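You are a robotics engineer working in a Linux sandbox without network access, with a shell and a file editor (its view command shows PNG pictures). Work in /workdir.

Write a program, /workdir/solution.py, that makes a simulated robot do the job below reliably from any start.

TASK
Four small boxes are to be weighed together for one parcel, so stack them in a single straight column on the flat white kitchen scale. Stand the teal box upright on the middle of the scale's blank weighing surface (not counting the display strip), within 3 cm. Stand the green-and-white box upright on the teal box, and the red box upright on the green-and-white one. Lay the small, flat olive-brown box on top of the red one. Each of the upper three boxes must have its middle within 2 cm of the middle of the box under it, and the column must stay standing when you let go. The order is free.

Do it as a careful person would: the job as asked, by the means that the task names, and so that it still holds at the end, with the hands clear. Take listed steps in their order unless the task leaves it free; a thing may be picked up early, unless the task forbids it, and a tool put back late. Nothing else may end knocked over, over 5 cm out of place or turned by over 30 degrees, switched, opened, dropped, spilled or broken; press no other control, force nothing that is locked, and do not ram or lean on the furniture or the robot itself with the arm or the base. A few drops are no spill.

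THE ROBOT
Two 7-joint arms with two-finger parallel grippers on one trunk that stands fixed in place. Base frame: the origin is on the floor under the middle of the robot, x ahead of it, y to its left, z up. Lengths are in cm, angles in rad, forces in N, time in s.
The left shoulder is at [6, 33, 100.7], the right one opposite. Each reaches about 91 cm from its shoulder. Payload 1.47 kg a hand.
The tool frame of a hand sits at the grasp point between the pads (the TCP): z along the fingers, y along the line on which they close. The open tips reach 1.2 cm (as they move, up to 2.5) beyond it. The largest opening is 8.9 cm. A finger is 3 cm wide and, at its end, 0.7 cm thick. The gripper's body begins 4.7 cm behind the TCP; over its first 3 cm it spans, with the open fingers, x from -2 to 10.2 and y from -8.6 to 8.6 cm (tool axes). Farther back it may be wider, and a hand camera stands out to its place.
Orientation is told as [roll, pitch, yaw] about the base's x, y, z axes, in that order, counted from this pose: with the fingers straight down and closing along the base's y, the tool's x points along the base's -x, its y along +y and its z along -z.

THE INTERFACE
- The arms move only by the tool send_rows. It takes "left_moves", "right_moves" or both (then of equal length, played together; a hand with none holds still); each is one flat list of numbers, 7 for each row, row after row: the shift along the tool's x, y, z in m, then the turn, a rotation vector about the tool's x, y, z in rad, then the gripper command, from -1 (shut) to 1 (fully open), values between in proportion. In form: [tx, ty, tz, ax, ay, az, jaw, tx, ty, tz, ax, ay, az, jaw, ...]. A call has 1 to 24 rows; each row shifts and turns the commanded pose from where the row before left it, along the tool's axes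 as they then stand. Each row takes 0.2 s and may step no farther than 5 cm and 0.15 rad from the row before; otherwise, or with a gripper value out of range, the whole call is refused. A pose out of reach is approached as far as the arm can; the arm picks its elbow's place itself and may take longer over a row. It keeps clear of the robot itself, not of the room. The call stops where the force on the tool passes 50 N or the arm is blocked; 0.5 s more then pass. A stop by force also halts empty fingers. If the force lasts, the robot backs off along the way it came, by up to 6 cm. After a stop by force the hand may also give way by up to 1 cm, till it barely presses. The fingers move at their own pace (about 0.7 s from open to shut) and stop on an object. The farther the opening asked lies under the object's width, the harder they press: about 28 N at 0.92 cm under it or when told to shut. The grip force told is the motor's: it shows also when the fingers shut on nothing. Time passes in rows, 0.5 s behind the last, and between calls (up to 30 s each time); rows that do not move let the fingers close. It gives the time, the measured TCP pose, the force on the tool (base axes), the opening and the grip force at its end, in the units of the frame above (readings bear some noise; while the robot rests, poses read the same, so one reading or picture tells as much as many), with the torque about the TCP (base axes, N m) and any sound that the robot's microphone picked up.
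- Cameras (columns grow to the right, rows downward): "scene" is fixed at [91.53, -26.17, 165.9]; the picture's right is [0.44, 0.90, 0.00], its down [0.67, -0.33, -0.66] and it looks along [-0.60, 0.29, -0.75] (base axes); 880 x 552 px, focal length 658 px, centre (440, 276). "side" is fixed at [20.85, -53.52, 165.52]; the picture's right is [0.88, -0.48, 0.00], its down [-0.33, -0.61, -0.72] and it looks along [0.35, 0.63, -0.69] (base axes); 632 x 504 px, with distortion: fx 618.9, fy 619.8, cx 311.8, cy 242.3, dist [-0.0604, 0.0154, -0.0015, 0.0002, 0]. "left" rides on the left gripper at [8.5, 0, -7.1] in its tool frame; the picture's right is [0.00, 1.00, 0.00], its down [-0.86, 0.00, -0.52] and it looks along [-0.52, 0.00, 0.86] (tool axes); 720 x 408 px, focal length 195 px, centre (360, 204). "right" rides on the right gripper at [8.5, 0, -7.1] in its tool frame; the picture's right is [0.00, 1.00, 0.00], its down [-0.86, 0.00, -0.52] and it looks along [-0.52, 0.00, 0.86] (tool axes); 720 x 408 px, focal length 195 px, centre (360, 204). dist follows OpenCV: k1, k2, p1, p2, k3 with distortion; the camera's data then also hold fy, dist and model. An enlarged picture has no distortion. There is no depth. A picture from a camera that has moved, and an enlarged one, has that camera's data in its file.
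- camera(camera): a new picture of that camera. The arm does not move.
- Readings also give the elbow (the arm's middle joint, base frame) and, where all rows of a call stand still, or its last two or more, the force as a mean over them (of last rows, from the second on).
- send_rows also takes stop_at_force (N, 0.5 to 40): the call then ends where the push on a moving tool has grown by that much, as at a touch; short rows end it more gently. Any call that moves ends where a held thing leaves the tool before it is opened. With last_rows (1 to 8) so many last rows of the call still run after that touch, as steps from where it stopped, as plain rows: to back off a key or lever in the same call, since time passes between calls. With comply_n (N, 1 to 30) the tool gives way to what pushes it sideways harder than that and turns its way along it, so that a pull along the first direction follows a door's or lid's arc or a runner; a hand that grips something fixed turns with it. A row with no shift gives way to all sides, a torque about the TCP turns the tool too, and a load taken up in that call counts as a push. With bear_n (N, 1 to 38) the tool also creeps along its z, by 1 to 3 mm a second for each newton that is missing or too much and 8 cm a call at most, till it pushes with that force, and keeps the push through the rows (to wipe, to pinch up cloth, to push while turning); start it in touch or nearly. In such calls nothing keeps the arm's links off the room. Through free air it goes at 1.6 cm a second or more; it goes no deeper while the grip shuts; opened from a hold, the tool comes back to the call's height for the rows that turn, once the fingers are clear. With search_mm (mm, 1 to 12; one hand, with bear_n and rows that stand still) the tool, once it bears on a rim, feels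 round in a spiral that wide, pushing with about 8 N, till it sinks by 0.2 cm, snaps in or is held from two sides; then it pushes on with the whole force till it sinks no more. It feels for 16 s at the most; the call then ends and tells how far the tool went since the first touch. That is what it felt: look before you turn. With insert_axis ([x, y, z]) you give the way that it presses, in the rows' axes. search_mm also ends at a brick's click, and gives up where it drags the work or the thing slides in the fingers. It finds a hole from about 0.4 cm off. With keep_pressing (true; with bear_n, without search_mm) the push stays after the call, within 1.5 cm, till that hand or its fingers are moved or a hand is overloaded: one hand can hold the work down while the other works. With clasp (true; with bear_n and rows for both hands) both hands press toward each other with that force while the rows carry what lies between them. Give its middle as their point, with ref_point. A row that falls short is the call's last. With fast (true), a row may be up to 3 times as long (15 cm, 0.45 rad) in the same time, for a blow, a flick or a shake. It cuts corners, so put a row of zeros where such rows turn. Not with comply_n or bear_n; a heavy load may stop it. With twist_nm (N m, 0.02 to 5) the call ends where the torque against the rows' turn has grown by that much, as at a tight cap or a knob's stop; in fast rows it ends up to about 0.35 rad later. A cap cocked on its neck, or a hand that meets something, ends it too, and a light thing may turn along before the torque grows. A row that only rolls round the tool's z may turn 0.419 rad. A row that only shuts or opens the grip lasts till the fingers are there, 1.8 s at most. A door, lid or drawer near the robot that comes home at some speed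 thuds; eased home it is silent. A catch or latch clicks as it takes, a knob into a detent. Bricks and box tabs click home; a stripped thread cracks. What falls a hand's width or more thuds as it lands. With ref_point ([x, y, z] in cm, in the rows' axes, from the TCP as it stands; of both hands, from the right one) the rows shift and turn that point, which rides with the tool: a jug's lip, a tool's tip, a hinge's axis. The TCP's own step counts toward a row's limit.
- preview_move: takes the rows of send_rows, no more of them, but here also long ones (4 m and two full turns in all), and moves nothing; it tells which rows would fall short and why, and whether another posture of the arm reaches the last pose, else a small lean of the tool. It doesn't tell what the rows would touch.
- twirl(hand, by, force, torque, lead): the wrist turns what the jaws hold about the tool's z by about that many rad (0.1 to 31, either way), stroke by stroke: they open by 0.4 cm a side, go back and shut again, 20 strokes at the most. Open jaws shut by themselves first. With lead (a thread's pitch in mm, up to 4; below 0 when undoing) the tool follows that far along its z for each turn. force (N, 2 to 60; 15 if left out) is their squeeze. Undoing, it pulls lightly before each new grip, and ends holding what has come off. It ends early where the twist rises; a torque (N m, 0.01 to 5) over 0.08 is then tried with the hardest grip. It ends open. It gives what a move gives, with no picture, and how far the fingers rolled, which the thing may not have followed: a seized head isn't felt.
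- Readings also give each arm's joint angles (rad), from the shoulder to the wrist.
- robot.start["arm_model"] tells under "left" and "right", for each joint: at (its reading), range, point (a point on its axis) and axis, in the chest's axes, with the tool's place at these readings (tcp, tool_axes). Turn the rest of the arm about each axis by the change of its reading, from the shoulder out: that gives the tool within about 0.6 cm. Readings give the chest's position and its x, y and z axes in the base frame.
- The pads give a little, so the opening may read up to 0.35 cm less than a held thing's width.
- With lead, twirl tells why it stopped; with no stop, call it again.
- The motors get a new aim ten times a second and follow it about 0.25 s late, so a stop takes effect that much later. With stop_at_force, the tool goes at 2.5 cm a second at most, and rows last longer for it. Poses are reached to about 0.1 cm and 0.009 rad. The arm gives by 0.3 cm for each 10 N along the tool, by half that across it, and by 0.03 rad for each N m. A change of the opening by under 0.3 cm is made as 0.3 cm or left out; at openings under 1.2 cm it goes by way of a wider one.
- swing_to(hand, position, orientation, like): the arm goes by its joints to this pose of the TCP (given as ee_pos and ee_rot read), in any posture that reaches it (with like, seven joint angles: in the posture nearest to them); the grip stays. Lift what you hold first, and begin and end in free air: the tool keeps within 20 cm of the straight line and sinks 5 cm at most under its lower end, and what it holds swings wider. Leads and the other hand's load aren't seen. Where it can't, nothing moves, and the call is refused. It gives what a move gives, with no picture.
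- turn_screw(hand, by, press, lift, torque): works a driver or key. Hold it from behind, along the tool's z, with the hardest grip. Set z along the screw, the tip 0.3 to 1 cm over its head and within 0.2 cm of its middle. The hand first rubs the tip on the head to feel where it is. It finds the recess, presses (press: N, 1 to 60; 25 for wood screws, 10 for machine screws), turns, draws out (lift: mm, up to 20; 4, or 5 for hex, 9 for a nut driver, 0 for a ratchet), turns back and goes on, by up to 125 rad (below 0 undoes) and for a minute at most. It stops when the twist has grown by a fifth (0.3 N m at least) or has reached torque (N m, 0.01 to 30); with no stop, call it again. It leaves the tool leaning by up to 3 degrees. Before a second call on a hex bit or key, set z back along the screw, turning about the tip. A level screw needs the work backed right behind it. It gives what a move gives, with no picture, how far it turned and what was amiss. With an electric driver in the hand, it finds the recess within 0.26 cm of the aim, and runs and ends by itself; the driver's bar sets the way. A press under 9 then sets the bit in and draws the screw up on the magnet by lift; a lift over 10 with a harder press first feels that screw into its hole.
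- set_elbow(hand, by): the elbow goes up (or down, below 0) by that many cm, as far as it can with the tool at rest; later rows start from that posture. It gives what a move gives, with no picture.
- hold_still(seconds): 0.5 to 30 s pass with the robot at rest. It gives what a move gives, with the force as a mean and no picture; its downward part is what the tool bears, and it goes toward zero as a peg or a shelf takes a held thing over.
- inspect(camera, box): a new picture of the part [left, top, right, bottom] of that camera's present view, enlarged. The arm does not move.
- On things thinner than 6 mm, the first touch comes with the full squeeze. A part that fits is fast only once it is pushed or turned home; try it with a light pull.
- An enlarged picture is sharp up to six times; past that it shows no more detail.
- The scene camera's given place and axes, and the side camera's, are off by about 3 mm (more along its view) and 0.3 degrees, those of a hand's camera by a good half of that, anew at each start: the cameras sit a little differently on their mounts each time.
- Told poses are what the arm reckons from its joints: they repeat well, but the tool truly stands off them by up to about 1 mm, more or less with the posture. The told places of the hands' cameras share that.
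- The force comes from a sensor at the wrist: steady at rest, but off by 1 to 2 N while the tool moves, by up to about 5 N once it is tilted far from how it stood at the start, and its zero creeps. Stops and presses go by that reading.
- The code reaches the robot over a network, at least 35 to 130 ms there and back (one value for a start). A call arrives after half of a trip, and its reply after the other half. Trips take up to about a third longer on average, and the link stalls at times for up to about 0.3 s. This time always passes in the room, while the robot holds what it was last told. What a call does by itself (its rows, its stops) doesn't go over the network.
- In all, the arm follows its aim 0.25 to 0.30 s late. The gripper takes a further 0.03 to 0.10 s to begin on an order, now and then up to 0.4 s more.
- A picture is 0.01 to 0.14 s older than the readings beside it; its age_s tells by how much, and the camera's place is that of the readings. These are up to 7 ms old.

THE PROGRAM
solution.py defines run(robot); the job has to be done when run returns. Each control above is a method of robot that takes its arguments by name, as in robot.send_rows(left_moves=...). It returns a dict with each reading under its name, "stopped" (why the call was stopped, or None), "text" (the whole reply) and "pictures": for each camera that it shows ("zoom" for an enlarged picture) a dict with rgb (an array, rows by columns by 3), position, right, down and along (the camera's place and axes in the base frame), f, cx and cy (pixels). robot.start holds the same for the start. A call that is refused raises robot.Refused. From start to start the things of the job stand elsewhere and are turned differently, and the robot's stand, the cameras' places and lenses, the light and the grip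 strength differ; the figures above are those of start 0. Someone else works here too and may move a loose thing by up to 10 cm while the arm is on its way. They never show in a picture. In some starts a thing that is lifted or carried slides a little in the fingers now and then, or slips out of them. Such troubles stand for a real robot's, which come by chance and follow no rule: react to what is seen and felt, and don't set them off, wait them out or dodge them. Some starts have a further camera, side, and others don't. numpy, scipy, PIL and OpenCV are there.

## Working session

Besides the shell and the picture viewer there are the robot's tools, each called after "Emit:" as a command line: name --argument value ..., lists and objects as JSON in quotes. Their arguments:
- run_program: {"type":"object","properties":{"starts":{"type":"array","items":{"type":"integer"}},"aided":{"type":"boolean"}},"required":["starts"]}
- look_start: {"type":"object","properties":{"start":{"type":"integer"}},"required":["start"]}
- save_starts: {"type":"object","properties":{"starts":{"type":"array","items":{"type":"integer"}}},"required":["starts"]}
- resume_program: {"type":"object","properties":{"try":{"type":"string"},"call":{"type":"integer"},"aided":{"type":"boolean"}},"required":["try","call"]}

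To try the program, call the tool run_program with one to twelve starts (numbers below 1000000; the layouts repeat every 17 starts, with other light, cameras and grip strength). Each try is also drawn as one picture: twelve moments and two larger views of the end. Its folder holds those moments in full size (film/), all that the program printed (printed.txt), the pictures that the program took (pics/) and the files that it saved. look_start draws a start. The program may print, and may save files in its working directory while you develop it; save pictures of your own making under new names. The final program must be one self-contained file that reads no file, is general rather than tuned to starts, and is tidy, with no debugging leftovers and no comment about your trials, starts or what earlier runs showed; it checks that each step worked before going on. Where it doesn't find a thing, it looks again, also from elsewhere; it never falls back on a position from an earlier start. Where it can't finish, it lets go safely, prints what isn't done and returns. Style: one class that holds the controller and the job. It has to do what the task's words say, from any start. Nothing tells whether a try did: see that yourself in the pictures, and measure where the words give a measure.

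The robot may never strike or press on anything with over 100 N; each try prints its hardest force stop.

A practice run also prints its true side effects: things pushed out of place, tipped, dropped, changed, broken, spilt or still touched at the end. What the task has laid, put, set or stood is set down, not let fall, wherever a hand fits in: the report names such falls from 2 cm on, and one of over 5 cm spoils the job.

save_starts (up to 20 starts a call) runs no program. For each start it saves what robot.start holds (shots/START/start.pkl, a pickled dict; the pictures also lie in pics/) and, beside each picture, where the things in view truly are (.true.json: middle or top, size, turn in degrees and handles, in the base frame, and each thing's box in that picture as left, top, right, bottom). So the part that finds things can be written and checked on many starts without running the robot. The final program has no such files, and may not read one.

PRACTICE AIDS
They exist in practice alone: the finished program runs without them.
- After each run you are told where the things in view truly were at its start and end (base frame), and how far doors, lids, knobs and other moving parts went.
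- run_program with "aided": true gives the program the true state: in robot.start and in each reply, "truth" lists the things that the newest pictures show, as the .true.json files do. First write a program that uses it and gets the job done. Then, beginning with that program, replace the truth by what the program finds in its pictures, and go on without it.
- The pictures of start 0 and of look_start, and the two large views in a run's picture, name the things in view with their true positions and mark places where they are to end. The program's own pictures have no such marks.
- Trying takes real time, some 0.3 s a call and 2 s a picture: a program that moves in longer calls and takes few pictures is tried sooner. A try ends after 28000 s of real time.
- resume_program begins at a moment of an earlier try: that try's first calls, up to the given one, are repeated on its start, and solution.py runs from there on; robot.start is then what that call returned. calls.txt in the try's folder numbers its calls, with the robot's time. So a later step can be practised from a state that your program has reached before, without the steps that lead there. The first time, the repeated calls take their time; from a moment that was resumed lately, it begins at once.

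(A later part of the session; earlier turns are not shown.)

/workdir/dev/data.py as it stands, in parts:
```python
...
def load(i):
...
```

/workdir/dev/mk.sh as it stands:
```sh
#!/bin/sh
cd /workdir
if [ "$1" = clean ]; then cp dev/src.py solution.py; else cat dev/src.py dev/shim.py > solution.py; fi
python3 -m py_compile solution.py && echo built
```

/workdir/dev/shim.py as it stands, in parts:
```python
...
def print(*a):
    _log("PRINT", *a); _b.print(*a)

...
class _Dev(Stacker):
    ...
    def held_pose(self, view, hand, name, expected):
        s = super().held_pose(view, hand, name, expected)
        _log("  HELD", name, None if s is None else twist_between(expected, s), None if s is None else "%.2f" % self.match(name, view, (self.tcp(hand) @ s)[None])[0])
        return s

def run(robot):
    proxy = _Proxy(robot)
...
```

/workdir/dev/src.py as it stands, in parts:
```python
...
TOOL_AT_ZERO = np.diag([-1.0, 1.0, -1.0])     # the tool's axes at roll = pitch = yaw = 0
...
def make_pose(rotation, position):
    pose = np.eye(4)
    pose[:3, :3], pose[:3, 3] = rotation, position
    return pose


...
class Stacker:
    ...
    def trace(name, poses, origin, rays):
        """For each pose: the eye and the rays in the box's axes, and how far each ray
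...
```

View /workdir/dev/m0.png

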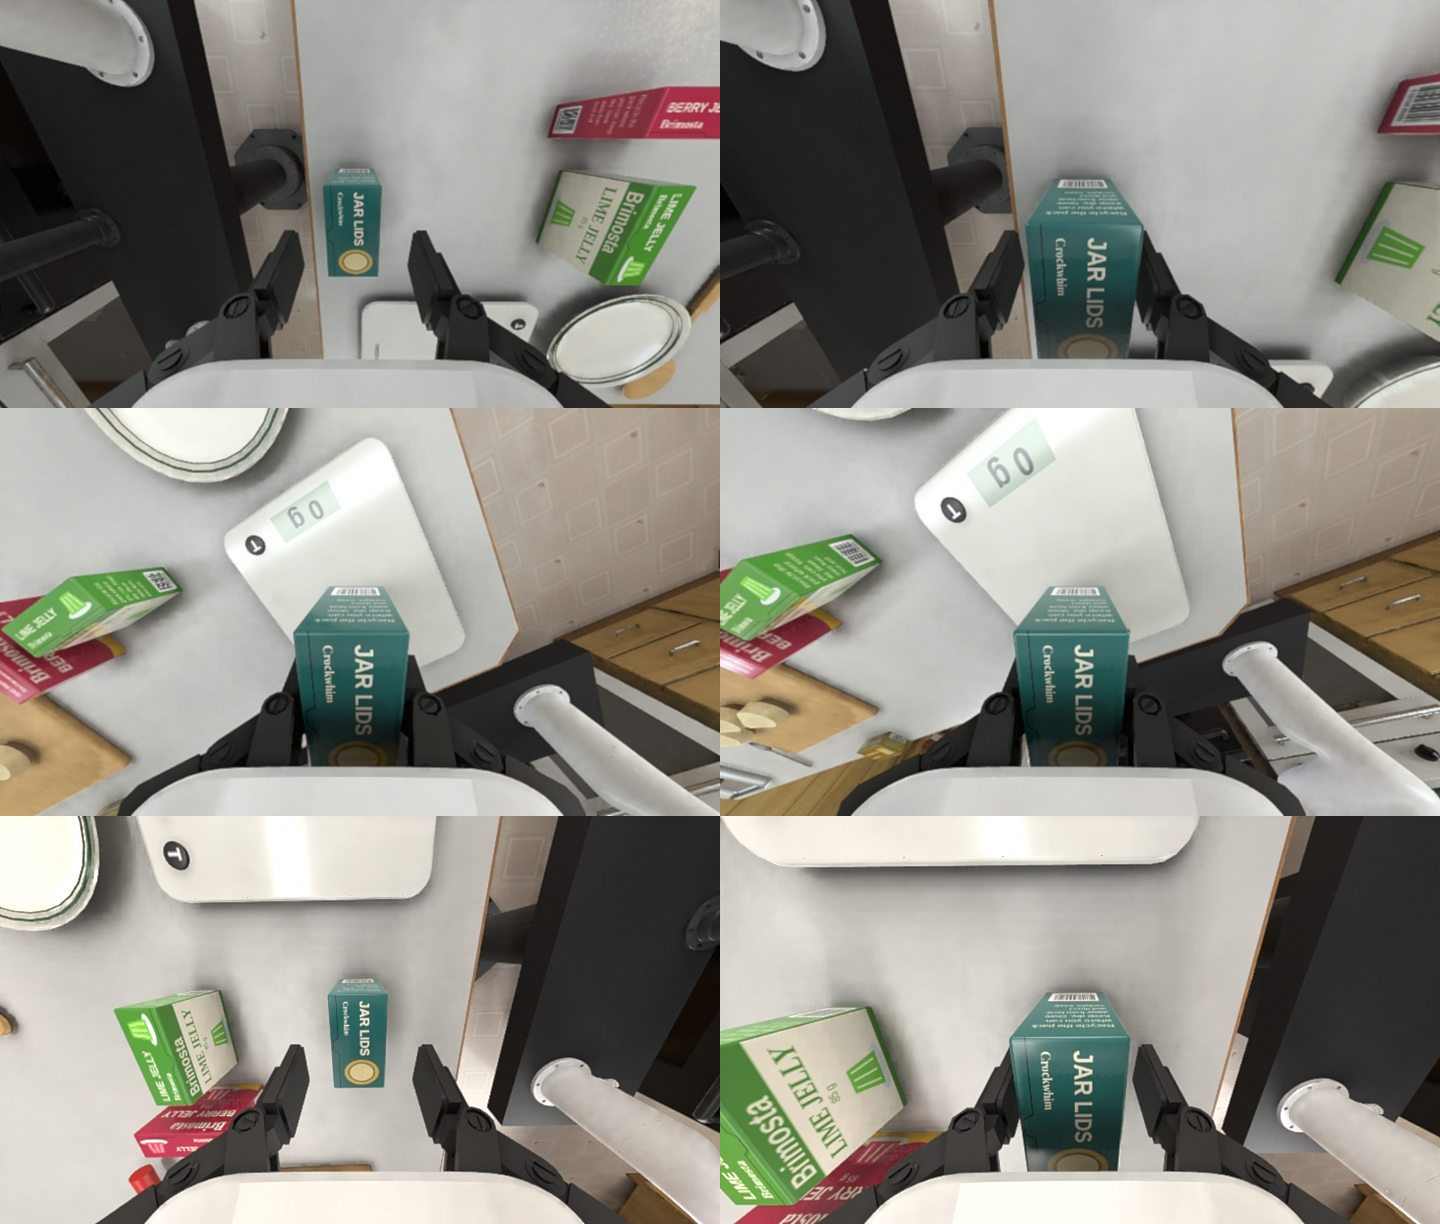

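```bash
cd /workdir && python3 - <<'EOF'
s=open('dev/shim.py').read()
s=s.replace('''        return s

def run''','''        return expected if BYPASS else s
    def find_counter(self, views):
        super().find_counter(views)
        if BYPASS: self.counter, self.counter_weight = 92.0, 1000.0
    def photograph(self, camera, around=None):
        v = super().photograph(camera, around)
        self.robot.replies[-1] += (dict(load=self.load and dict(vars(self.load)), boxes=dict(self.boxes), opening=dict(self.opening), readings={k: x for k, x in self.readings.items() if k not in ("pictures", "arm_model")}),)
        return v
    def deliver(self, move):
        self.photograph(move.hand)
        return super().deliver(move)
BYPASS = True

def run''')
open('dev/shim.py','w').write(s)
EOF
dev/mk.sh
```

```text
built
```

Emit:
run_program --starts '[1,2,3,4,5,6]' --aided true

```text
start 1: the program ran to its end; ended at 138 s after 115 calls; force stops 0; side effects: none; picture: runs/007_start1/film.png
truly, at the start (base frame, cm): jar lid box middle [45.2, 11.9, 95.7], turned -90.0 degrees; kitchen scale pan top [55.2, -9.0, 93.8], turned 90.0 degrees; jelly powder box middle [67.6, 11.3, 95.5], turned -90.0 degrees; jelly powder box middle [68.1, 20.1, 95.5], turned 0.0 degrees; toothpick box middle [42.8, 43.2, 93.2], turned -90.0 degrees; kitchen scale middle [57.0, -9.0, 92.9], turned 90.0 degrees; chilled dough ball middle [60.0, 42.0, 95.2], turned -90.0 degrees; kitchen scale tare button middle [65.6, -3.5, 93.9], slid to -0.0 (shut 0.0, open 0.2); pastry board middle [60.0, 48.0, 92.8], turned -88.0 degrees
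truly, at the end (base frame, cm): jar lid box middle [55.5, -8.7, 97.5], turned 149.0 degrees; kitchen scale pan top [55.2, -9.0, 93.8], turned 90.0 degrees; jelly powder box middle [55.3, -8.8, 104.8], turned -31.0 degrees; jelly powder box middle [55.4, -8.8, 111.8], turned -31.0 degrees; toothpick box middle [55.4, -8.8, 116.5], turned 149.0 degrees; teaspoon middle [50.0, 70.0, 92.3], turned -20.0 degrees; chilled dough ball middle [60.0, 55.0, 95.2], turned -90.0 degrees; pastry board middle [60.0, 48.0, 92.8], turned -88.0 degrees; chilled dough ball middle [62.0, 48.5, 95.2], turned -90.0 degrees; chilled dough ball middle [60.0, 42.0, 95.2], turned -90.0 degrees
truly, parts that move: kitchen scale tare button slides from 0 (shut) to 2 (open) mm: -0 at the start, -0 to -0 on the way, -0 at the end
Done: the four boxes stand in one column on the scale.
clock 137.9 calls 115

start 2: the program ran to its end; ended at 138 s after 115 calls; force stops 0; side effects: none; picture: runs/007_start2/film.png
truly, at the start (base frame, cm): jar lid box middle [43.8, 6.8, 95.7], turned -90.0 degrees; kitchen scale pan top [55.2, -14.0, 93.8], turned 90.0 degrees; jelly powder box middle [66.4, 1.9, 95.5], turned -90.0 degrees; jelly powder box middle [70.0, 17.6, 95.5], turned 0.0 degrees; toothpick box middle [45.5, 24.4, 93.2], turned -90.0 degrees; chilled dough ball middle [60.0, 37.0, 95.2], turned -90.0 degrees; pastry board middle [60.0, 43.0, 92.8], turned -88.0 degrees; chilled dough ball middle [62.0, 43.5, 95.2], turned -90.0 degrees; kitchen scale middle [57.0, -14.0, 92.9], turned 90.0 degrees
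truly, at the end (base frame, cm): jar lid box middle [55.4, -14.0, 97.5], turned 151.0 degrees; kitchen scale pan top [55.2, -14.0, 93.8], turned 90.0 degrees; jelly powder box middle [55.6, -14.0, 104.8], turned -29.0 degrees; jelly powder box middle [55.7, -14.0, 111.8], turned -29.0 degrees; toothpick box middle [55.7, -14.0, 116.5], turned -29.0 degrees; teaspoon middle [50.0, 65.0, 92.3], turned -20.0 degrees; chilled dough ball middle [60.0, 50.0, 95.2], turned -90.0 degrees; pastry board middle [60.0, 43.0, 92.8], turned -88.0 degrees; chilled dough ball middle [62.0, 43.5, 95.2], turned -90.0 degrees; chilled dough ball middle [60.0, 37.0, 95.2], turned -90.0 degrees
truly, parts that move: kitchen scale tare button slides from 0 (shut) to 2 (open) mm: -0 at the start, -0 to -0 on the way, -0 at the end
Done: the four boxes stand in one column on the scale.
clock 137.4 calls 115

start 3: the program ran to its end; ended at 289 s after 248 calls; force stops 0; side effects: none; picture: runs/007_start3/film.png
truly, at the start (base frame, cm): jar lid box middle [55.6, 2.5, 95.7], turned -90.0 degrees; kitchen scale pan top [55.2, -19.0, 93.8], turned 90.0 degrees; jelly powder box middle [68.2, 0.7, 95.5], turned -90.0 degrees; jelly powder box middle [68.3, 9.6, 95.5], turned 0.0 degrees; toothpick box middle [50.1, 17.0, 93.2], turned -90.0 degrees; chilled dough ball middle [60.0, 32.0, 95.2], turned -90.0 degrees; stirring spoon middle [48.5, 36.0, 160.3], turned 170.0 degrees; chilled dough ball middle [62.0, 38.5, 95.2], turned -90.0 degrees; pastry board middle [60.0, 38.0, 92.8], turned -88.0 degrees; kitchen scale middle [57.0, -19.0, 92.9], turned 90.0 degrees
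truly, at the end (base frame, cm): jar lid box middle [55.4, -19.0, 97.5], turned -180.0 degrees; kitchen scale pan top [55.2, -19.0, 93.8], turned 90.0 degrees; jelly powder box middle [55.3, -18.9, 104.8], turned -179.0 degrees; jelly powder box middle [55.3, -18.9, 111.8], turned 0.0 degrees; toothpick box middle [56.5, -6.7, 93.2], turned -151.0 degrees; teaspoon middle [50.0, 60.0, 92.3], turned -20.0 degrees; chilled dough ball middle [60.0, 45.0, 95.2], turned -90.0 degrees; pastry board middle [60.0, 38.0, 92.8], turned -88.0 degrees; chilled dough ball middle [62.0, 38.5, 95.2], turned -90.0 degrees; chilled dough ball middle [60.0, 32.0, 95.2], turned -90.0 degrees
truly, parts that move: kitchen scale tare button slides from 0 (shut) to 2 (open) mm: -0 at the start, -0 to -0 on the way, -0 at the end
The green box does not sit right; lifting it to try again.
The green box does not sit right; lifting it to try again.
The column has changed.
The green box does not sit right; lifting it to try again.
The green box does not sit right; lifting it to try again.
The green box does not sit right; lifting it to try again.
The green box has slipped out of the fingers.
The olive box has slipped out of the fingers.
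The fingers met something on the way down to the olive box.
The olive box is not as it was last seen; planning again.
Looking from elsewhere for: olive
Cannot finish: no way found to bring the olive box to its place
Not in place: olive
clock 289.2 calls 248

start 4: the program ran to its end; ended at 748 s after 680 calls; force stops 0; side effects: none; picture: runs/007_start4/film.png
truly, at the start (base frame, cm): jar lid box middle [43.7, 6.4, 95.7], turned -90.0 degrees; kitchen scale pan top [50.2, -9.0, 93.8], turned 90.0 degrees; jelly powder box middle [64.3, 16.4, 95.5], turned -90.0 degrees; jelly powder box middle [56.4, 29.0, 95.5], turned 0.0 degrees; toothpick box middle [39.7, 41.1, 93.2], turned -90.0 degrees; kitchen scale middle [52.0, -9.0, 92.9], turned 90.0 degrees; kitchen scale tare button middle [60.6, -3.5, 93.9], slid to -0.0 (shut 0.0, open 0.2); chilled dough ball middle [55.0, 42.0, 95.2], turned -90.0 degrees
truly, at the end (base frame, cm): jar lid box middle [50.3, -8.9, 97.5], turned -45.0 degrees; kitchen scale pan top [50.2, -9.0, 93.8], turned 90.0 degrees; jelly powder box middle [50.1, -7.7, 104.8], turned -46.0 degrees; jelly powder box middle [50.3, -7.8, 111.8], turned -47.0 degrees; toothpick box middle [50.2, -7.8, 116.5], turned 133.0 degrees; teaspoon middle [45.0, 70.0, 92.3], turned -20.0 degrees; chilled dough ball middle [55.0, 55.0, 95.2], turned -90.0 degrees; pastry board middle [55.0, 48.0, 92.8], turned -88.0 degrees; chilled dough ball middle [57.0, 48.5, 95.2], turned -90.0 degrees; chilled dough ball middle [55.0, 42.0, 95.2], turned -90.0 degrees
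truly, parts that move: kitchen scale tare button slides from 0 (shut) to 2 (open) mm: -0 at the start, -0 to -0 on the way, -0 at the end
x does not sit right; lifting it to try again.
The teal box does not sit right; lifting it to try again.
The teal box does not sit right; lifting it to try again.
The teal box does not sit right; lifting it to try again.
The teal box does not sit right; lifting it to try again.
The teal box does not sit right; lifting it to try again.
The teal box does not sit right; lifting it to try again.
The teal box does not sit right; lifting it to try again.
The teal box does not sit right; lifting it to try again.
The teal box does not sit right; lifting it to try again.
The teal box does not sit right; lifting it to try again.
The teal box does not sit right; lifting it to try again.
The teal box does not sit right; lifting it to try again.
The teal box does not sit right; lifting it to try again.
The teal box does not sit right; lifting it to try again.
The teal box does not sit right; lifting it to try again.
The teal box does not sit right; lifting it to try again.
The teal box does not sit right; lifting it to try again.
The grip on the olive box did not take.
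The olive box is not as it was last seen; planning again.
The olive box is not as it was last seen; planning again.
The olive box is not as it was last seen; planning again.
The olive box is not as it was last seen; planning again.
The olive box is not as it was last seen; planning again.
The olive box is not as it was last seen; planning again.
The olive box is not as it was last seen; planning again.
The olive box is not as it was last seen; planning again.
The olive box is not as it was last seen; planning again.
The olive box is not as it was last seen; planning again.
The olive box is not as it was last seen; planning again.
The olive box is not as it was last seen; planning again.
The olive box is not as it was last seen; planning again.
The olive box is not as it was last seen; planning again.
The olive box is not as it was last seen; planning again.
The olive box is not as it was last seen; planning again.
The olive box is not as it was last seen; planning again.
The olive box is not as it was last seen; planning again.
The olive box is not as it was last seen; planning again.
The olive box is not as it was last seen; planning again.
The olive box is not as it was last seen; planning again.
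The olive box is not as it was last seen; planning again.
The olive box is not as it was last seen; planning again.
Cannot finish: too many attempts
Not in place: none, but not confirmed
clock 747.9 calls 680

start 5: the program ran to its end; ended at 561 s after 495 calls; force stops 0; side effects: none; picture: runs/007_start5/film.png
truly, at the start (base frame, cm): jar lid box middle [52.6, 2.3, 95.7], turned -90.0 degrees; kitchen scale pan top [55.2, -14.0, 93.8], turned 90.0 degrees; jelly powder box middle [65.2, 1.4, 95.5], turned -90.0 degrees; jelly powder box middle [68.0, 19.5, 95.5], turned 0.0 degrees; toothpick box middle [54.5, 20.6, 93.2], turned -90.0 degrees; kitchen scale middle [57.0, -14.0, 92.9], turned 90.0 degrees; kitchen scale tare button middle [65.6, -8.5, 93.9], slid to -0.0 (shut 0.0, open 0.2)
truly, at the end (base frame, cm): jar lid box middle [55.7, -14.2, 97.5], turned 133.0 degrees; kitchen scale pan top [55.2, -14.0, 93.8], turned 90.0 degrees; jelly powder box middle [55.4, -14.4, 104.8], turned -47.0 degrees; jelly powder box middle [55.0, -14.1, 111.8], turned -45.0 degrees; toothpick box middle [54.8, -13.8, 116.5], turned -46.0 degrees; chilled dough ball middle [60.0, 50.0, 95.2], turned -90.0 degrees; pastry board middle [60.0, 43.0, 92.8], turned -88.0 degrees; chilled dough ball middle [62.0, 43.5, 95.2], turned -90.0 degrees; chilled dough ball middle [60.0, 37.0, 95.2], turned -90.0 degrees
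truly, parts that move: kitchen scale tare button slides from 0 (shut) to 2 (open) mm: -0 at the start, -0 to -0 on the way, -0 at the end
The olive box is not as it was last seen; planning again.
The olive box is not as it was last seen; planning again.
The olive box is not as it was last seen; planning again.
The olive box is not as it was last seen; planning again.
The olive box is not as it was last seen; planning again.
The olive box is not as it was last seen; planning again.
The olive box is not as it was last seen; planning again.
The olive box is not as it was last seen; planning again.
The olive box is not as it was last seen; planning again.
The olive box is not as it was last seen; planning again.
The olive box is not as it was last seen; planning again.
The olive box is not as it was last seen; planning again.
The olive box is not as it was last seen; planning again.
The olive box is not as it was last seen; planning again.
The olive box is not as it was last seen; planning again.
The olive box is not as it was last seen; planning again.
The olive box is not as it was last seen; planning again.
The olive box is not as it was last seen; planning again.
The olive box is not as it was last seen; planning again.
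The olive box is not as it was last seen; planning again.
The olive box is not as it was last seen; planning again.
The olive box is not as it was last seen; planning again.
Cannot finish: too many attempts
Not in place: none, but not confirmed
clock 560.7 calls 495

start 6: the program ran to its end; ended at 490 s after 466 calls; force stops 0; side effects: none; picture: runs/007_start6/film.png
truly, at the start (base frame, cm): jar lid box middle [66.6, -1.8, 95.7], turned -90.0 degrees; kitchen scale pan top [50.2, -19.0, 93.8], turned 90.0 degrees; jelly powder box middle [59.4, -2.8, 95.5], turned -90.0 degrees; jelly powder box middle [61.6, 11.0, 95.5], turned 0.0 degrees; toothpick box middle [47.8, 9.1, 93.2], turned -90.0 degrees; kitchen scale middle [52.0, -19.0, 92.9], turned 90.0 degrees; kitchen scale tare button middle [60.6, -13.5, 93.9], slid to -0.0 (shut 0.0, open 0.2); stirring spoon middle [43.5, 36.0, 160.3], turned 170.0 degrees; chilled dough ball middle [55.0, 32.0, 95.2], turned -90.0 degrees; chilled dough ball middle [57.0, 38.5, 95.2], turned -90.0 degrees; pastry board middle [55.0, 38.0, 92.8], turned -88.0 degrees; pie plate middle [74.0, -17.0, 93.2], turned -90.0 degrees
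truly, at the end (base frame, cm): jar lid box middle [50.5, -18.8, 97.5], turned 0.0 degrees; kitchen scale pan top [50.2, -19.0, 93.8], turned 90.0 degrees; jelly powder box middle [50.0, -18.7, 104.8], turned 179.0 degrees; jelly powder box middle [50.1, -18.8, 111.8], turned -2.0 degrees; toothpick box middle [50.4, -18.8, 116.5], turned 178.0 degrees; teaspoon middle [45.0, 60.0, 92.3], turned -20.0 degrees; chilled dough ball middle [55.0, 45.0, 95.2], turned -90.0 degrees; pastry board middle [55.0, 38.0, 92.8], turned -88.0 degrees; chilled dough ball middle [57.0, 38.5, 95.2], turned -90.0 degrees; chilled dough ball middle [55.0, 32.0, 95.2], turned -90.0 degrees; dinner bun middle [49.2, 88.9, 94.5]
truly, parts that move: kitchen scale tare button slides from 0 (shut) to 2 (open) mm: -0 at the start, -0 to -0 on the way, -0 at the end
The green box has slipped out of the fingers.
The green box has slipped out of the fingers.
The olive box is not as it was last seen; planning again.
The olive box is not as it was last seen; planning again.
The olive box is not as it was last seen; planning again.
The olive box is not as it was last seen; planning again.
The olive box is not as it was last seen; planning again.
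The olive box is not as it was last seen; planning again.
The olive box is not as it was last seen; planning again.
The olive box is not as it was last seen; planning again.
The olive box is not as it was last seen; planning again.
The olive box is not as it was last seen; planning again.
The olive box is not as it was last seen; planning again.
The olive box is not as it was last seen; planning again.
The olive box is not as it was last seen; planning again.
The olive box is not as it was last seen; planning again.
The olive box is not as it was last seen; planning again.
The olive box is not as it was last seen; planning again.
The olive box is not as it was last seen; planning again.
The olive box is not as it was last seen; planning again.
The olive box is not as it was last seen; planning again.
The olive box is not as it was last seen; planning again.
The olive box is not as it was last seen; planning again.
The olive box is not as it was last seen; planning again.
The olive box is not as it was last seen; planning again.
Cannot finish: too many attempts
Not in place: none, but not confirmed
clock 490.2 calls 466
```

```bash
cd /workdir && cat > dev/tr.sh <<'EOF'
#!/bin/sh
# usage: tr.sh RUN FROM TO   (call numbers)
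awk -v a=$2 -v b=$3 '{ if ($1 ~ /^[0-9]+$/) n=$1; if (n>=a && n<=b) print }' /workdir/runs/$1/trace.txt | grep -v "TEXT clock\|every row is in reach\|camera {'camera': 's" | sed "s/{'tilt': /tilt /; s/'foot_top_z'://; s/jelly powder box/jelly/; s/send_rows //; s/'stop_at_force'/F/" | cut -c1-${4:-200}
EOF
chmod +x dev/tr.sh; dev/tr.sh 007_start3 28 110 190 | grep -v "     red\|     olive\|TRUE tooth\|TRUE jelly \[68.3"
```

```text
  SEEN counter 92.00 scale [ 55.  -19.   93.8] up[0. 0. 1.] yaw0 unseen set() built 1 cpu 0.8
      teal [ 54.96 -18.97  97.55] up[-0. -0.  1.] yaw0
      green [68.34  1.08 95.5 ] up[0. 0. 1.] yaw89
      TRUE jar lid box [54.8, -19.0, 97.5] 180.0 tilt 0,  [93.8, 101.3]}
      TRUE jelly [68.2, 0.7, 95.5] -90.0 tilt 0,  [92.0, 99.0]}
  MOVE green right lean 32 w 3.0 open 5.6 rel 5.6 cost 1.6 stack [ 54.96 -18.97 104.8 ] up[0. 0. 1.] yaw0 cpu 0.4
31 right 1 {} t=41.9 [ 54.62 -18.98 105.69] [-0.    0.21 -3.14] [-0.1  0.1 -0.5] 5.55 0.1  
33 right 14 {} t=45.7 [ 68.36   0.14 103.89] [ 0.    0.56 -1.59] [-1.   0.8 -0.8] 5.55 0.1  
34 camera {'camera': 'right'} t=None
  SEEN counter 92.00 scale [ 55.  -19.   93.8] up[0. 0. 1.] yaw0 unseen set() built 1 cpu 0.7
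      teal [ 54.96 -18.97  97.55] up[-0. -0.  1.] yaw0
      green [68.12  0.84 95.5 ] up[0. 0. 1.] yaw90
      TRUE jar lid box [54.8, -19.0, 97.5] 180.0 tilt 0,  [93.8, 101.3]}
      TRUE jelly [68.2, 0.7, 95.5] -90.0 tilt 0,  [92.0, 99.0]}
37 right 3 {} t=48.1 [ 68.12  -0.04 103.59] [-0.    0.56 -1.57] [-1.1  0.8 -0.6] 5.55 0.1  
38 right 14 {F: 4.0} t=51.6 [68.1   0.05 96.82] [-0.    0.56 -1.57] [-1.   0.9 -0.5] 5.55 0.1  
39 camera {'camera': 'right'} t=None
  HELD green [ 0.67 -0.    0.52 -0.    0.04  0.  ] 0.68
40 right 1 {} t=53.6 [68.1   0.04 96.84] [-0.    0.56 -1.57] [-0.7  1.3 -0.4] 2.96 14.9  
41 camera {'camera': 'right'} t=None
42 right 6 {} t=56.2 [ 68.15   0.01 104.33] [ 0.    0.56 -1.56] [-1.   0.5 -1.8] 2.96 13.9  
44 right 14 {} t=60.0 [ 54.11 -18.86 108.81] [ 0.    0.56 -3.14] [-0.4  0.7 -2.2] 2.96 14.3  
45 camera {'camera': 'right'} t=None
  SEEN counter 92.00 scale [ 55.33 -19.    93.8 ] up[0. 0. 1.] yaw0 unseen set() built 1 cpu 0.6
      teal [ 54.96 -18.97  97.55] up[-0. -0.  1.] yaw0
      green [68.11  0.84 95.5 ] up[0. 0. 1.] yaw90
      TRUE jar lid box [53.1, -22.4, 97.5] -180.0 tilt 0,  [93.8, 101.3]}
      TRUE jelly [54.7, -18.9, 103.6] 180.0 tilt 1,  [100.0, 107.1]}
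  HELD green [-2.22  0.    1.09 -0.   -0.59 -0.  ] 0.77
48 right 2 {} t=62.3 [ 54.13 -18.88 108.83] [ 0.    0.56 -3.14] [-0.6  0.3 -2.2] 2.96 14.3  
49 right 5 {F: 3.0} t=64.0 [ 54.12 -18.92 106.96] [ 0.    0.56 -3.14] [-0.9  0.4 -1.9] 2.96 14.3  
50 right 22 {F: 2.5} t=69.0 [ 54.12 -18.9  105.  ] [ 0.    0.56 -3.14] [-0.6  0.2 -2.1] 2.96 14.4  
51 camera {'camera': 'right'} t=None
  HELD green [-2.3  -0.    1.37 -0.   -0.52 -0.  ] 0.76
PRINT The green box does not sit right; lifting it to try again.
52 right 5 {} t=70.9 [ 54.17 -18.93 108.9 ] [ 0.    0.56 -3.14] [-0.6  0.2 -2.3] 2.96 14.5  
54 right 2 {} t=72.1 [ 54.16 -18.94 108.85] [ 0.    0.56 -3.14] [-0.8  0.5 -2.4] 2.96 14.0  
55 camera {'camera': 'right'} t=None
  SEEN counter 92.00 scale [ 55.33 -19.    93.8 ] up[0. 0. 1.] yaw0 unseen set() built 1 cpu 0.7
      teal [ 54.96 -18.97  97.55] up[-0. -0.  1.] yaw0
      green [68.11  0.84 95.5 ] up[0. 0. 1.] yaw90
      TRUE jar lid box [53.1, -22.4, 97.5] 180.0 tilt 0,  [93.8, 101.3]}
      TRUE jelly [54.8, -18.9, 103.5] 180.0 tilt 1,  [100.0, 107.1]}
  HELD green [-2.3   0.    1.31 -0.   -0.52 -0.  ] 0.74
58 right 2 {} t=74.3 [ 54.16 -18.94 108.85] [ 0.    0.56 -3.14] [-0.8  0.2 -2.2] 2.96 14.6  
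59 right 5 {F: 3.0} t=76.0 [ 54.13 -18.94 107.01] [ 0.    0.56 -3.14] [-0.9  0.2 -2. ] 2.96 14.3  
60 right 22 {F: 2.5} t=81.1 [ 54.13 -18.87 104.99] [ 0.    0.56 -3.14] [-0.6  0.4 -2. ] 2.96 14.2  
61 camera {'camera': 'right'} t=None
  HELD green [-1.94  0.    2.13 -0.   -0.46 -0.  ] 0.77
PRINT The green box does not sit right; lifting it to try again.
62 right 5 {} t=82.9 [ 54.17 -18.89 108.87] [ 0.    0.56 -3.14] [-0.7  0.2 -2.2] 2.96 14.2  
64 right 2 {} t=84.1 [ 54.17 -18.9  108.83] [ 0.    0.56 -3.14] [-0.8  0.2 -2.2] 2.96 14.5  
65 camera {'camera': 'right'} t=None
  SEEN counter 92.00 scale [ 55.33 -19.    93.8 ] up[0. 0. 1.] yaw0 unseen set() built 0 cpu 0.6
      teal [ 53.11 -21.91  97.55] up[-0. -0.  1.] yaw-1
      green [68.11  0.84 95.5 ] up[0. 0. 1.] yaw90
      TRUE jar lid box [53.1, -22.4, 97.5] 180.0 tilt 0,  [93.8, 101.3]}
      TRUE jelly [54.8, -18.9, 103.5] 180.0 tilt 1,  [100.0, 107.1]}
  HELD green [-2.26  0.    1.23 -0.   -0.54 -0.  ] 0.75
PRINT The column has changed.
68 camera {'camera': 'right'} t=None
69 right 2 {} t=86.5 [ 54.18 -18.9  108.83] [ 0.    0.56 -3.14] [-0.6  0.3 -2.3] 2.96 14.5  
71 right 14 {} t=90.3 [ 60.    -2.74 104.31] [ 0.    0.55 -1.57] [-0.9  0.9 -1.6] 2.96 14.2  
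72 camera {'camera': 'right'} t=None
  SEEN counter 92.00 scale [ 55.  -19.   93.8] up[0. 0. 1.] yaw0 unseen set() built 0 cpu 0.6
      teal [ 53.2  -22.04  97.55] up[-0. -0.  1.] yaw5
      green [68.11  0.84 95.5 ] up[0. 0. 1.] yaw90
      TRUE jar lid box [53.1, -22.4, 97.5] 180.0 tilt 0,  [93.8, 101.3]}
      TRUE jelly [60.0, -2.2, 98.6] -90.0 tilt 0,  [95.1, 102.1]}
  HELD green [-2.1   0.    3.64  0.    0.08  0.  ] 0.88
75 right 2 {} t=92.4 [ 59.99  -2.75 104.31] [ 0.    0.55 -1.57] [-1.   0.8 -1.8] 2.96 14.6  
76 right 17 {F: 3.0} t=95.0 [ 60.04  -2.71 101.43] [ 0.    0.55 -1.57] [-0.8  0.7 -0.1] 2.96 14.2 STOP stopped in row 10 (right hand): the force on the tool changed by as much as was asked; 
77 camera {'camera': 'right'} t=None
  HELD green [-2.58  0.    3.93 -0.   -0.02 -0.  ] 0.89
PRINT The green box does not sit right; lifting it to try again.
78 right 4 {} t=96.6 [ 60.07  -2.7  104.35] [ 0.    0.55 -1.57] [-1.4  0.7 -1.8] 2.96 14.4  
80 right 2 {} t=97.8 [ 59.99  -2.77 104.31] [ 0.    0.55 -1.56] [-1.1  1.  -1.6] 2.96 15.1  
81 camera {'camera': 'right'} t=None
  SEEN counter 92.00 scale [ 55.  -19.   93.8] up[0. 0. 1.] yaw0 unseen set() built 0 cpu 0.6
      teal [ 53.15 -22.66  97.55] up[-0. -0.  1.] yaw-7
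      green [68.11  0.84 95.5 ] up[0. 0. 1.] yaw90
      TRUE jar lid box [53.1, -22.4, 97.5] 180.0 tilt 0,  [93.8, 101.3]}
      TRUE jelly [60.0, -2.2, 98.4] -90.0 tilt 0,  [94.9, 101.9]}
  HELD green [-2.05  0.    3.76  0.    0.11 -0.  ] 0.89
84 right 2 {} t=100.0 [ 59.99  -2.77 104.3 ] [ 0.    0.55 -1.56] [-1.1  0.9 -1.5] 2.96 15.0  
85 right 17 {F: 3.0} t=102.6 [ 60.01  -2.69 101.46] [ 0.    0.55 -1.56] [-0.9  0.6 -0.1] 2.96 14.4 STOP stopped in row 10 (right hand): the force on the tool changed by as much as was asked;
86 camera {'camera': 'right'} t=None
  HELD green [-3.03  0.    2.9   0.    0.88 -0.  ] 0.91
PRINT The green box does not sit right; lifting it to try again.
87 right 4 {} t=104.3 [ 59.99  -2.83 104.3 ] [ 0.    0.55 -1.56] [-1.3  0.7 -1.7] 2.96 14.6  
89 right 2 {} t=105.5 [ 59.98  -2.81 104.28] [ 0.    0.55 -1.56] [-1.   0.7 -1.7] 2.96 14.5  
90 camera {'camera': 'right'} t=None
  SEEN counter 92.00 scale [ 55.  -19.   93.8] up[0. 0. 1.] yaw0 unseen set() built 0 cpu 0.6
      teal [ 53.15 -22.69  97.55] up[-0. -0.  1.] yaw-7
      green [68.11  0.84 95.5 ] up[0. 0. 1.] yaw90
      TRUE jar lid box [53.1, -22.4, 97.5] 180.0 tilt 0,  [93.8, 101.3]}
      TRUE jelly [60.0, -2.2, 98.4] -90.0 tilt 0,  [94.9, 101.9]}
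  HELD green [-2.7   0.    4.03 -0.   -0.04 -0.  ] 0.90
93 right 2 {} t=107.6 [ 59.98  -2.81 104.28] [ 0.    0.55 -1.56] [-0.8  0.6 -1.5] 2.96 14.4  
94 right 17 {F: 3.0} t=110.2 [ 59.97  -2.85 101.43] [ 0.    0.55 -1.56] [-0.8  0.7 -0.5] 2.96 14.2 STOP stopped in row 10 (right hand): the force on the tool changed by as much as was asked;
95 camera {'camera': 'right'} t=None
  HELD green [-3.04  0.    2.89  0.    0.87 -0.  ] 0.93
PRINT The green box does not sit right; lifting it to try again.
96 right 4 {} t=111.9 [ 59.99  -2.85 104.45] [-0.01  0.56 -1.56] [-1.2  1.  -0.7] 2.33 0.1 STOP stopped in row 4 (right hand): the held thing left the tool; the commanded pose is now the mea
98 right 2 {} t=113.2 [ 59.99  -2.82 104.33] [-0.01  0.56 -1.57] [-1.1  0.8 -0.5] 2.33 0.0  
PRINT The green box has slipped out of the fingers.
99 right 1 {} t=114.5 [ 60.01  -2.76 104.32] [-0.    0.56 -1.56] [-1.2  1.1 -0.7] 5.4 0.0  
100 right 4 {} t=116.0 [ 60.05  -2.77 107.37] [-0.    0.56 -1.56] [-1.2  0.8 -0.5] 5.4 0.0  
101 hold_still left 0 {'seconds': 1.0} t=117.6 [ 28.31  56.   107.71] [-0.    0.    1.74] [0.2 0.3 0. ] 8.88 0.1  
101 hold_still right 0 {'seconds': 1.0} t=117.6 [ 60.06  -2.79 107.34] [-0.    0.56 -1.56] [-1.1  0.8 -0.9] 5.4 0.1  
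102 camera {'camera': 'left'} t=None
103 camera {'camera': 'right'} t=None
  SEEN counter 92.00 scale [ 55.33 -19.    93.8 ] up[0. 0. 1.] yaw0 unseen set() built 0 cpu 0.7
      teal [ 53.23 -22.28  97.55] up[-0. -0.  1.] yaw-11
      green [59.91 -2.22 95.5 ] up[0. 0. 1.] yaw90
      TRUE jar lid box [53.1, -22.4, 97.5] 180.0 tilt 0,  [93.8, 101.3]}
      TRUE jelly [60.0, -2.3, 95.5] -90.0 tilt 0,  [92.0, 99.0]}
106 camera {'camera': 'right'} t=None
  SEEN counter 92.00 scale [ 55.33 -19.    93.8 ] up[0. 0. 1.] yaw0 unseen set() built 0 cpu 0.6
      teal [ 53.22 -22.35  97.55] up[-0. -0.  1.] yaw-9
      green [59.91 -2.21 95.5 ] up[0. 0. 1.] yaw90
      TRUE jar lid box [53.1, -22.4, 97.5] 180.0 tilt 0,  [93.8, 101.3]}
      TRUE jelly [60.0, -2.3, 95.5] -90.0 tilt 0,  [92.0, 99.0]}
  MOVE teal right lean 0 w 4.0 open 6.6 rel 6.6 cost 0.0 stack [ 55.33 -19.    97.55] up[0. 0. 1.] yaw0 cpu 0.4
110 right 1 {} t=123.9 [ 60.06  -2.79 107.34] [-0.    0.56 -1.56] [-1.2  0.8 -0.8] 6.59 0.2  
```

View /workdir/runs/007_start3/film.png

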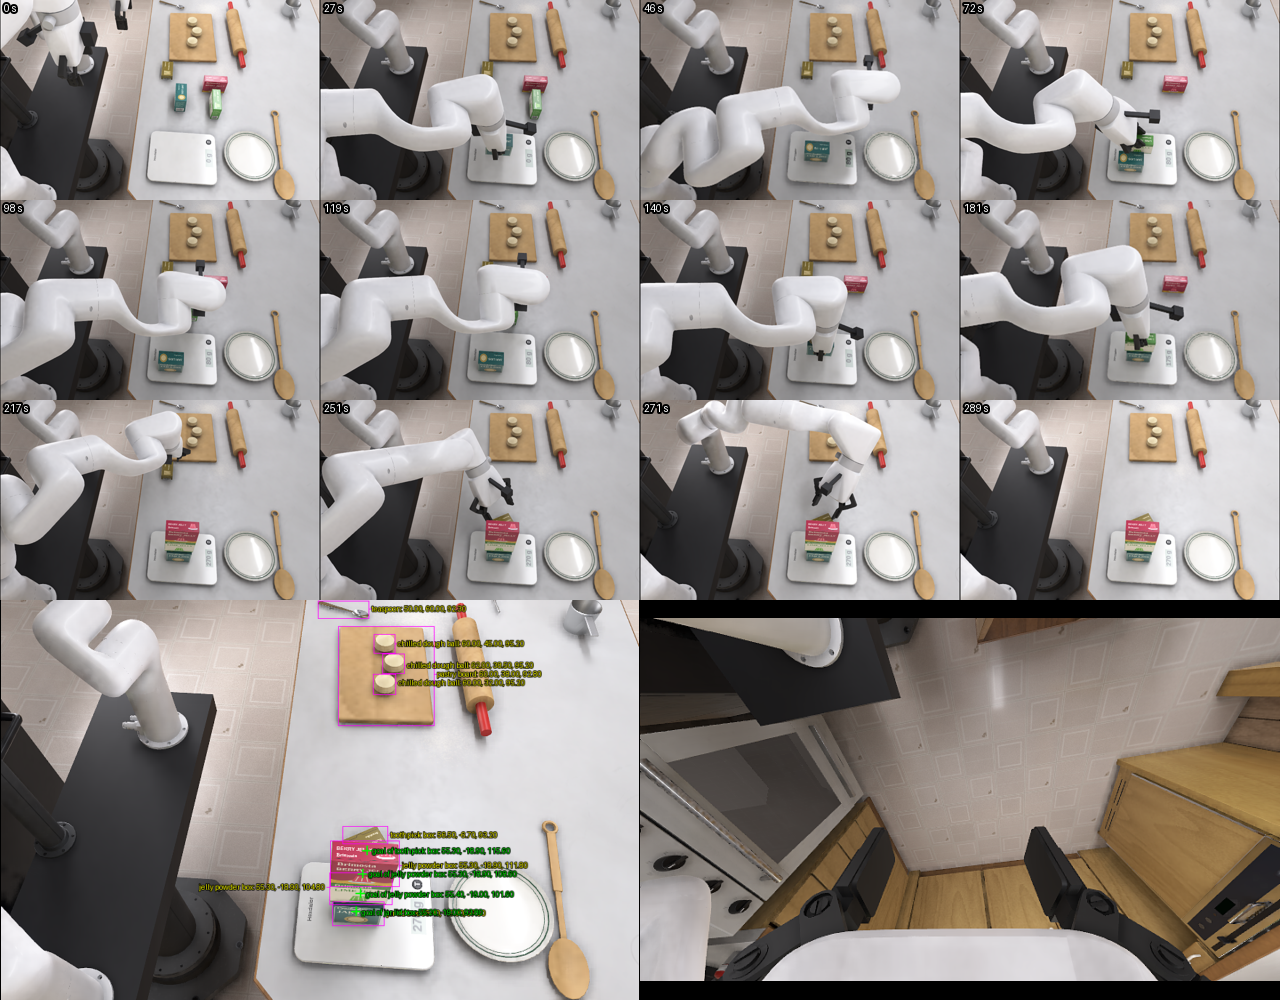

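```bash
cd /workdir && python3 - <<'EOF' > /tmp/o.txt
import pickle,glob,numpy as np,sys
sys.path.insert(0,'dev')
from src import *
np.set_printoptions(precision=1,suppress=True,linewidth=200)
for d in sorted(glob.glob('runs/007_*')):
    start,reps=pickle.load(open(d+'/replies.pkl','rb'))
    print(d)
    last=None
    for n,name,k,r,st in reps:
        L=st['load']
        if not L or k['camera']!=L['hand']: continue
        h=L['hand']; rd=st['readings']
        T=make_pose(Rotation.from_euler('xyz',rd[h+'_ee_rot']).as_matrix()@TOOL_AT_ZERO,rd[h+'_ee_pos'])
        e=(T@L['pose'])[:3,3]
        tr=r['truth']; tr=tr['things'] if isinstance(tr,dict) else tr
        key={'teal':'jar','green':'jelly','red':'jelly','olive':'tooth'}[L['name']]
        c=[x for x in tr if x['name'].startswith(key)]
        if not c: print(n,'none'); continue
        x=min(c,key=lambda x:np.linalg.norm(np.array(x['centre'])-e))
        dv=np.array(x['centre'])-e
        line=f"{L['name']} {h[0]} base{dv} tool{dv@T[:3,:3]} tilt {x['tilt']} w {rd[h+'_gripper_width']} F {rd[h+'_grasp_force']}"
        if last is None or last[0]!=L['name'] or np.linalg.norm(last[1]-dv@T[:3,:3])>0.25 or abs(last[2]-x['tilt'])>1: print('  ',n,rd['clock'],line)
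        last=(L['name'],dv@T[:3,:3],x['tilt'])
EOF
cat /tmp/o.txt; grep -n "left the tool" -B4 runs/007_start[36]/trace.txt | grep -v "TEXT\|TRUE" | cut -c1-230
```

```text
runs/007_start1
   14 20.8 teal r base[-0.   0.2  0.1] tool[ 0.2 -0.  -0. ] tilt 0 w 3.93 F 15.6
   43 58.6 green l base[-0.1 -0.1  0. ] tool[0.1 0.1 0. ] tilt 0 w 2.97 F 15.7
   69 84.5 red l base[ 0.  -0.1  0. ] tool[0.  0.1 0. ] tilt 0 w 2.97 F 15.7
   96 114.5 olive l base[ 0.  -0.1  0.1] tool[-0.1  0.  -0.1] tilt 0 w 4.46 F 14.8
runs/007_start2
   14 21.1 teal r base[-0.   0.1  0.1] tool[ 0.1 -0.  -0.1] tilt 0 w 3.95 F 12.7
   43 58.6 green l base[0.1 0.  0. ] tool[-0.  -0.1 -0. ] tilt 0 w 2.97 F 13.5
   47 63.4 green l base[ 0.1 -0.1 -0.5] tool[-0.2  0.1  0.5] tilt 1 w 2.97 F 13.1
   69 85.5 red l base[0.1 0.1 0. ] tool[ 0.1 -0.1  0.1] tilt 0 w 2.97 F 12.9
   73 91.5 red l base[ 0.1  0.  -0.3] tool[-0.1 -0.   0.3] tilt 1 w 2.97 F 13.4
   96 114.7 olive l base[-0.  -0.1  0.1] tool[0.1 0.  0. ] tilt 0 w 4.44 F 12.0
   100 121.8 olive l base[ 0.1 -0.  -0.2] tool[-0.  -0.   0.3] tilt 3 w 4.44 F 11.7
runs/007_start3
   14 21.5 teal r base[ 0.  -0.2  0.1] tool[-0.2  0.  -0.1] tilt 0 w 3.92 F 14.3
   41 53.6 green r base[ 0.  -0.1  0. ] tool[-0.1  0.  -0.1] tilt 0 w 2.96 F 14.9
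   45 60.0 green r base[-0.2 -0.  -4. ] tool[-2.3  0.   3.3] tilt 1 w 2.96 F 14.3
   72 90.3 green r base[-0.  -0.3 -4.4] tool[-2.5 -0.   3.6] tilt 0 w 2.96 F 14.2
   120 136.2 teal r base[0.1 0.  0.1] tool[ 0.1 -0.  -0.1] tilt 0 w 3.92 F 14.9
   147 165.5 green r base[-0.  -0.1  0. ] tool[-0.1 -0.  -0. ] tilt 0 w 2.96 F 14.5
   173 194.2 red r base[-0. -0.  0.] tool[-0.  0. -0.] tilt 0 w 2.96 F 15.0
   177 200.5 red r base[-0.  -0.  -0.5] tool[-0.3  0.   0.3] tilt 2 w 2.96 F 14.8
   200 224.5 olive r base[-0.  -0.   0.1] tool[-0.  -0.  -0.1] tilt 0 w 4.44 F 15.0
runs/007_start4
   14 21.9 teal r base[-0.   0.3  0.1] tool[ 0.3 -0.  -0.1] tilt 0 w 3.92 F 12.8
   18 28.3 teal r base[ 0.2 -0.2 -1.1] tool[0.3 0.  1.1] tilt 4 w 3.92 F 12.6
   74 81.1 teal r base[-0.1  0.3 -1.4] tool[ 0.3 -0.1  1.4] tilt 3 w 3.92 F 12.7
   257 274.9 teal l base[0.  0.1 0.1] tool[-0.  -0.  -0.1] tilt 0 w 3.92 F 12.8
   284 303.4 green l base[-0.   0.2  0. ] tool[-0.2  0.  -0. ] tilt 0 w 2.95 F 13.4
   311 331.4 red l base[ 0. -0.  0.] tool[0. 0. 0.] tilt 0 w 2.95 F 13.5
   354 377.7 olive l base[-0.   0.2  0.1] tool[ 0.2 -0.   0. ] tilt 0 w 4.44 F 12.6
runs/007_start5
   14 21.6 teal r base[-0.   0.2  0.1] tool[ 0.2 -0.  -0.1] tilt 0 w 3.92 F 17.2
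   43 59.9 green l base[-0.  -0.1  0. ] tool[0.1 0.  0. ] tilt 0 w 2.97 F 21.0
   69 86.1 red l base[ 0.1 -0.   0. ] tool[0.1 0.  0. ] tilt 0 w 2.97 F 21.5
   137 164.7 olive l base[-0.  -0.2  0.1] tool[0.2 0.  0. ] tilt 0 w 4.44 F 16.3
   361 408.2 olive r base[-0.1  0.2  0.1] tool[-0.2 -0.  -0.2] tilt 3 w 4.48 F 16.9
   387 435.5 olive r base[ 0.1 -0.   0.1] tool[ 0.1  0.  -0. ] tilt 0 w 4.44 F 16.8
runs/007_start6
   14 23.8 teal r base[ 0.2 -0.1  0.1] tool[0.2 0.1 0. ] tilt 0 w 7.41 F 12.7
   18 29.8 teal r base[-0.   0.  -0.2] tool[-0.  -0.   0.2] tilt 0 w 7.41 F 12.2
   41 54.5 green r base[0.1 0.1 0. ] tool[0.1 0.1 0. ] tilt 0 w 2.96 F 16.2
   91 100.8 green r base[ 0.4 -0.1 -0.5] tool[0.3 0.  0.6] tilt 1 w 2.96 F 16.5
   113 122.9 red r base[ 0.2 -0.1  0. ] tool[0.2 0.1 0.1] tilt 0 w 2.96 F 14.1
   140 153.5 olive r base[0.1 0.3 0.1] tool[0.3 0.1 0. ] tilt 0 w 4.45 F 13.7
runs/007_start3/trace.txt-219-95 camera {'camera': 'right'} t=None
runs/007_start3/trace.txt-220-  HELD green [-3.04  0.    2.89  0.    0.87 -0.  ] 0.93
runs/007_start3/trace.txt-221-PRINT The green box does not sit right; lifting it to try again.
runs/007_start3/trace.txt:222:96 send_rows right 4 {} t=111.9 [ 59.99  -2.85 104.45] [-0.01  0.56 -1.56] [-1.2  1.  -0.7] 2.33 0.1 STOP stopped in row 4 (right hand): the held thing left the tool; the commanded pose is now the mea
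--
runs/007_start3/trace.txt-453-199 send_rows right 1 {} t=224.5 [50.03 16.01 95.34] [ 0.    0.42 -1.55] [-1.2  0.7 -0.8] 4.44 15.0  
runs/007_start3/trace.txt-454-200 camera {'camera': 'right'} t=None
runs/007_start3/trace.txt-455-201 send_rows right 6 {} t=226.5 [ 50.05  15.98 102.88] [ 0.    0.42 -1.55] [-0.9  0.2 -1.5] 4.4 14.0  
runs/007_start3/trace.txt-456-202 preview_move every row is in reach
runs/007_start3/trace.txt:457:203 send_rows right 18 {} t=230.4 [ 55.45  -9.72 117.67] [-0.    0.42 -2.7 ] [-0.9  0.3 -1.6] 3.89 0.0 STOP stopped in row 14 (right hand): the held thing left the tool; the commanded pose is now the 
--
runs/007_start6/trace.txt-90-39 camera {'camera': 'right'} t=None
runs/007_start6/trace.txt-91-  HELD green [ 5.69 -0.   -3.24 -0.    0.68 -0.  ] 0.95
runs/007_start6/trace.txt-92-40 send_rows right 1 {} t=54.5 [59.31 -3.25 96.84] [ 0.    0.21 -1.57] [-0.3 -0.3 -0.1] 2.96 16.2  
runs/007_start6/trace.txt-93-41 camera {'camera': 'right'} t=None
runs/007_start6/trace.txt:94:42 send_rows right 6 {} t=56.2 [ 59.34  -3.26 104.13] [ 0.01  0.21 -1.57] [-0.1  0.3  0.3] 2.39 0.1 STOP stopped in row 6 (right hand): the held thing left the tool; the commanded pose is now the measu
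--
runs/007_start6/trace.txt-145-62 camera {'camera': 'right'} t=None
runs/007_start6/trace.txt-146-  HELD green [ 0.17  0.   -0.08  0.    0.03 -0.  ] 0.99
runs/007_start6/trace.txt-147-63 send_rows right 1 {} t=74.6 [59.4  -3.11 96.81] [ 0.    0.21 -1.56] [-0.1 -0.3  0. ] 2.96 16.1  
runs/007_start6/trace.txt-148-64 camera {'camera': 'right'} t=None
runs/007_start6/trace.txt:149:65 send_rows right 6 {} t=76.5 [ 59.4   -3.19 104.24] [-0.    0.2  -1.57] [ 0.  -0.1 -0.5] 2.39 0.0 STOP stopped in row 6 (right hand): the held thing left the tool; the commanded pose is now the meas
```

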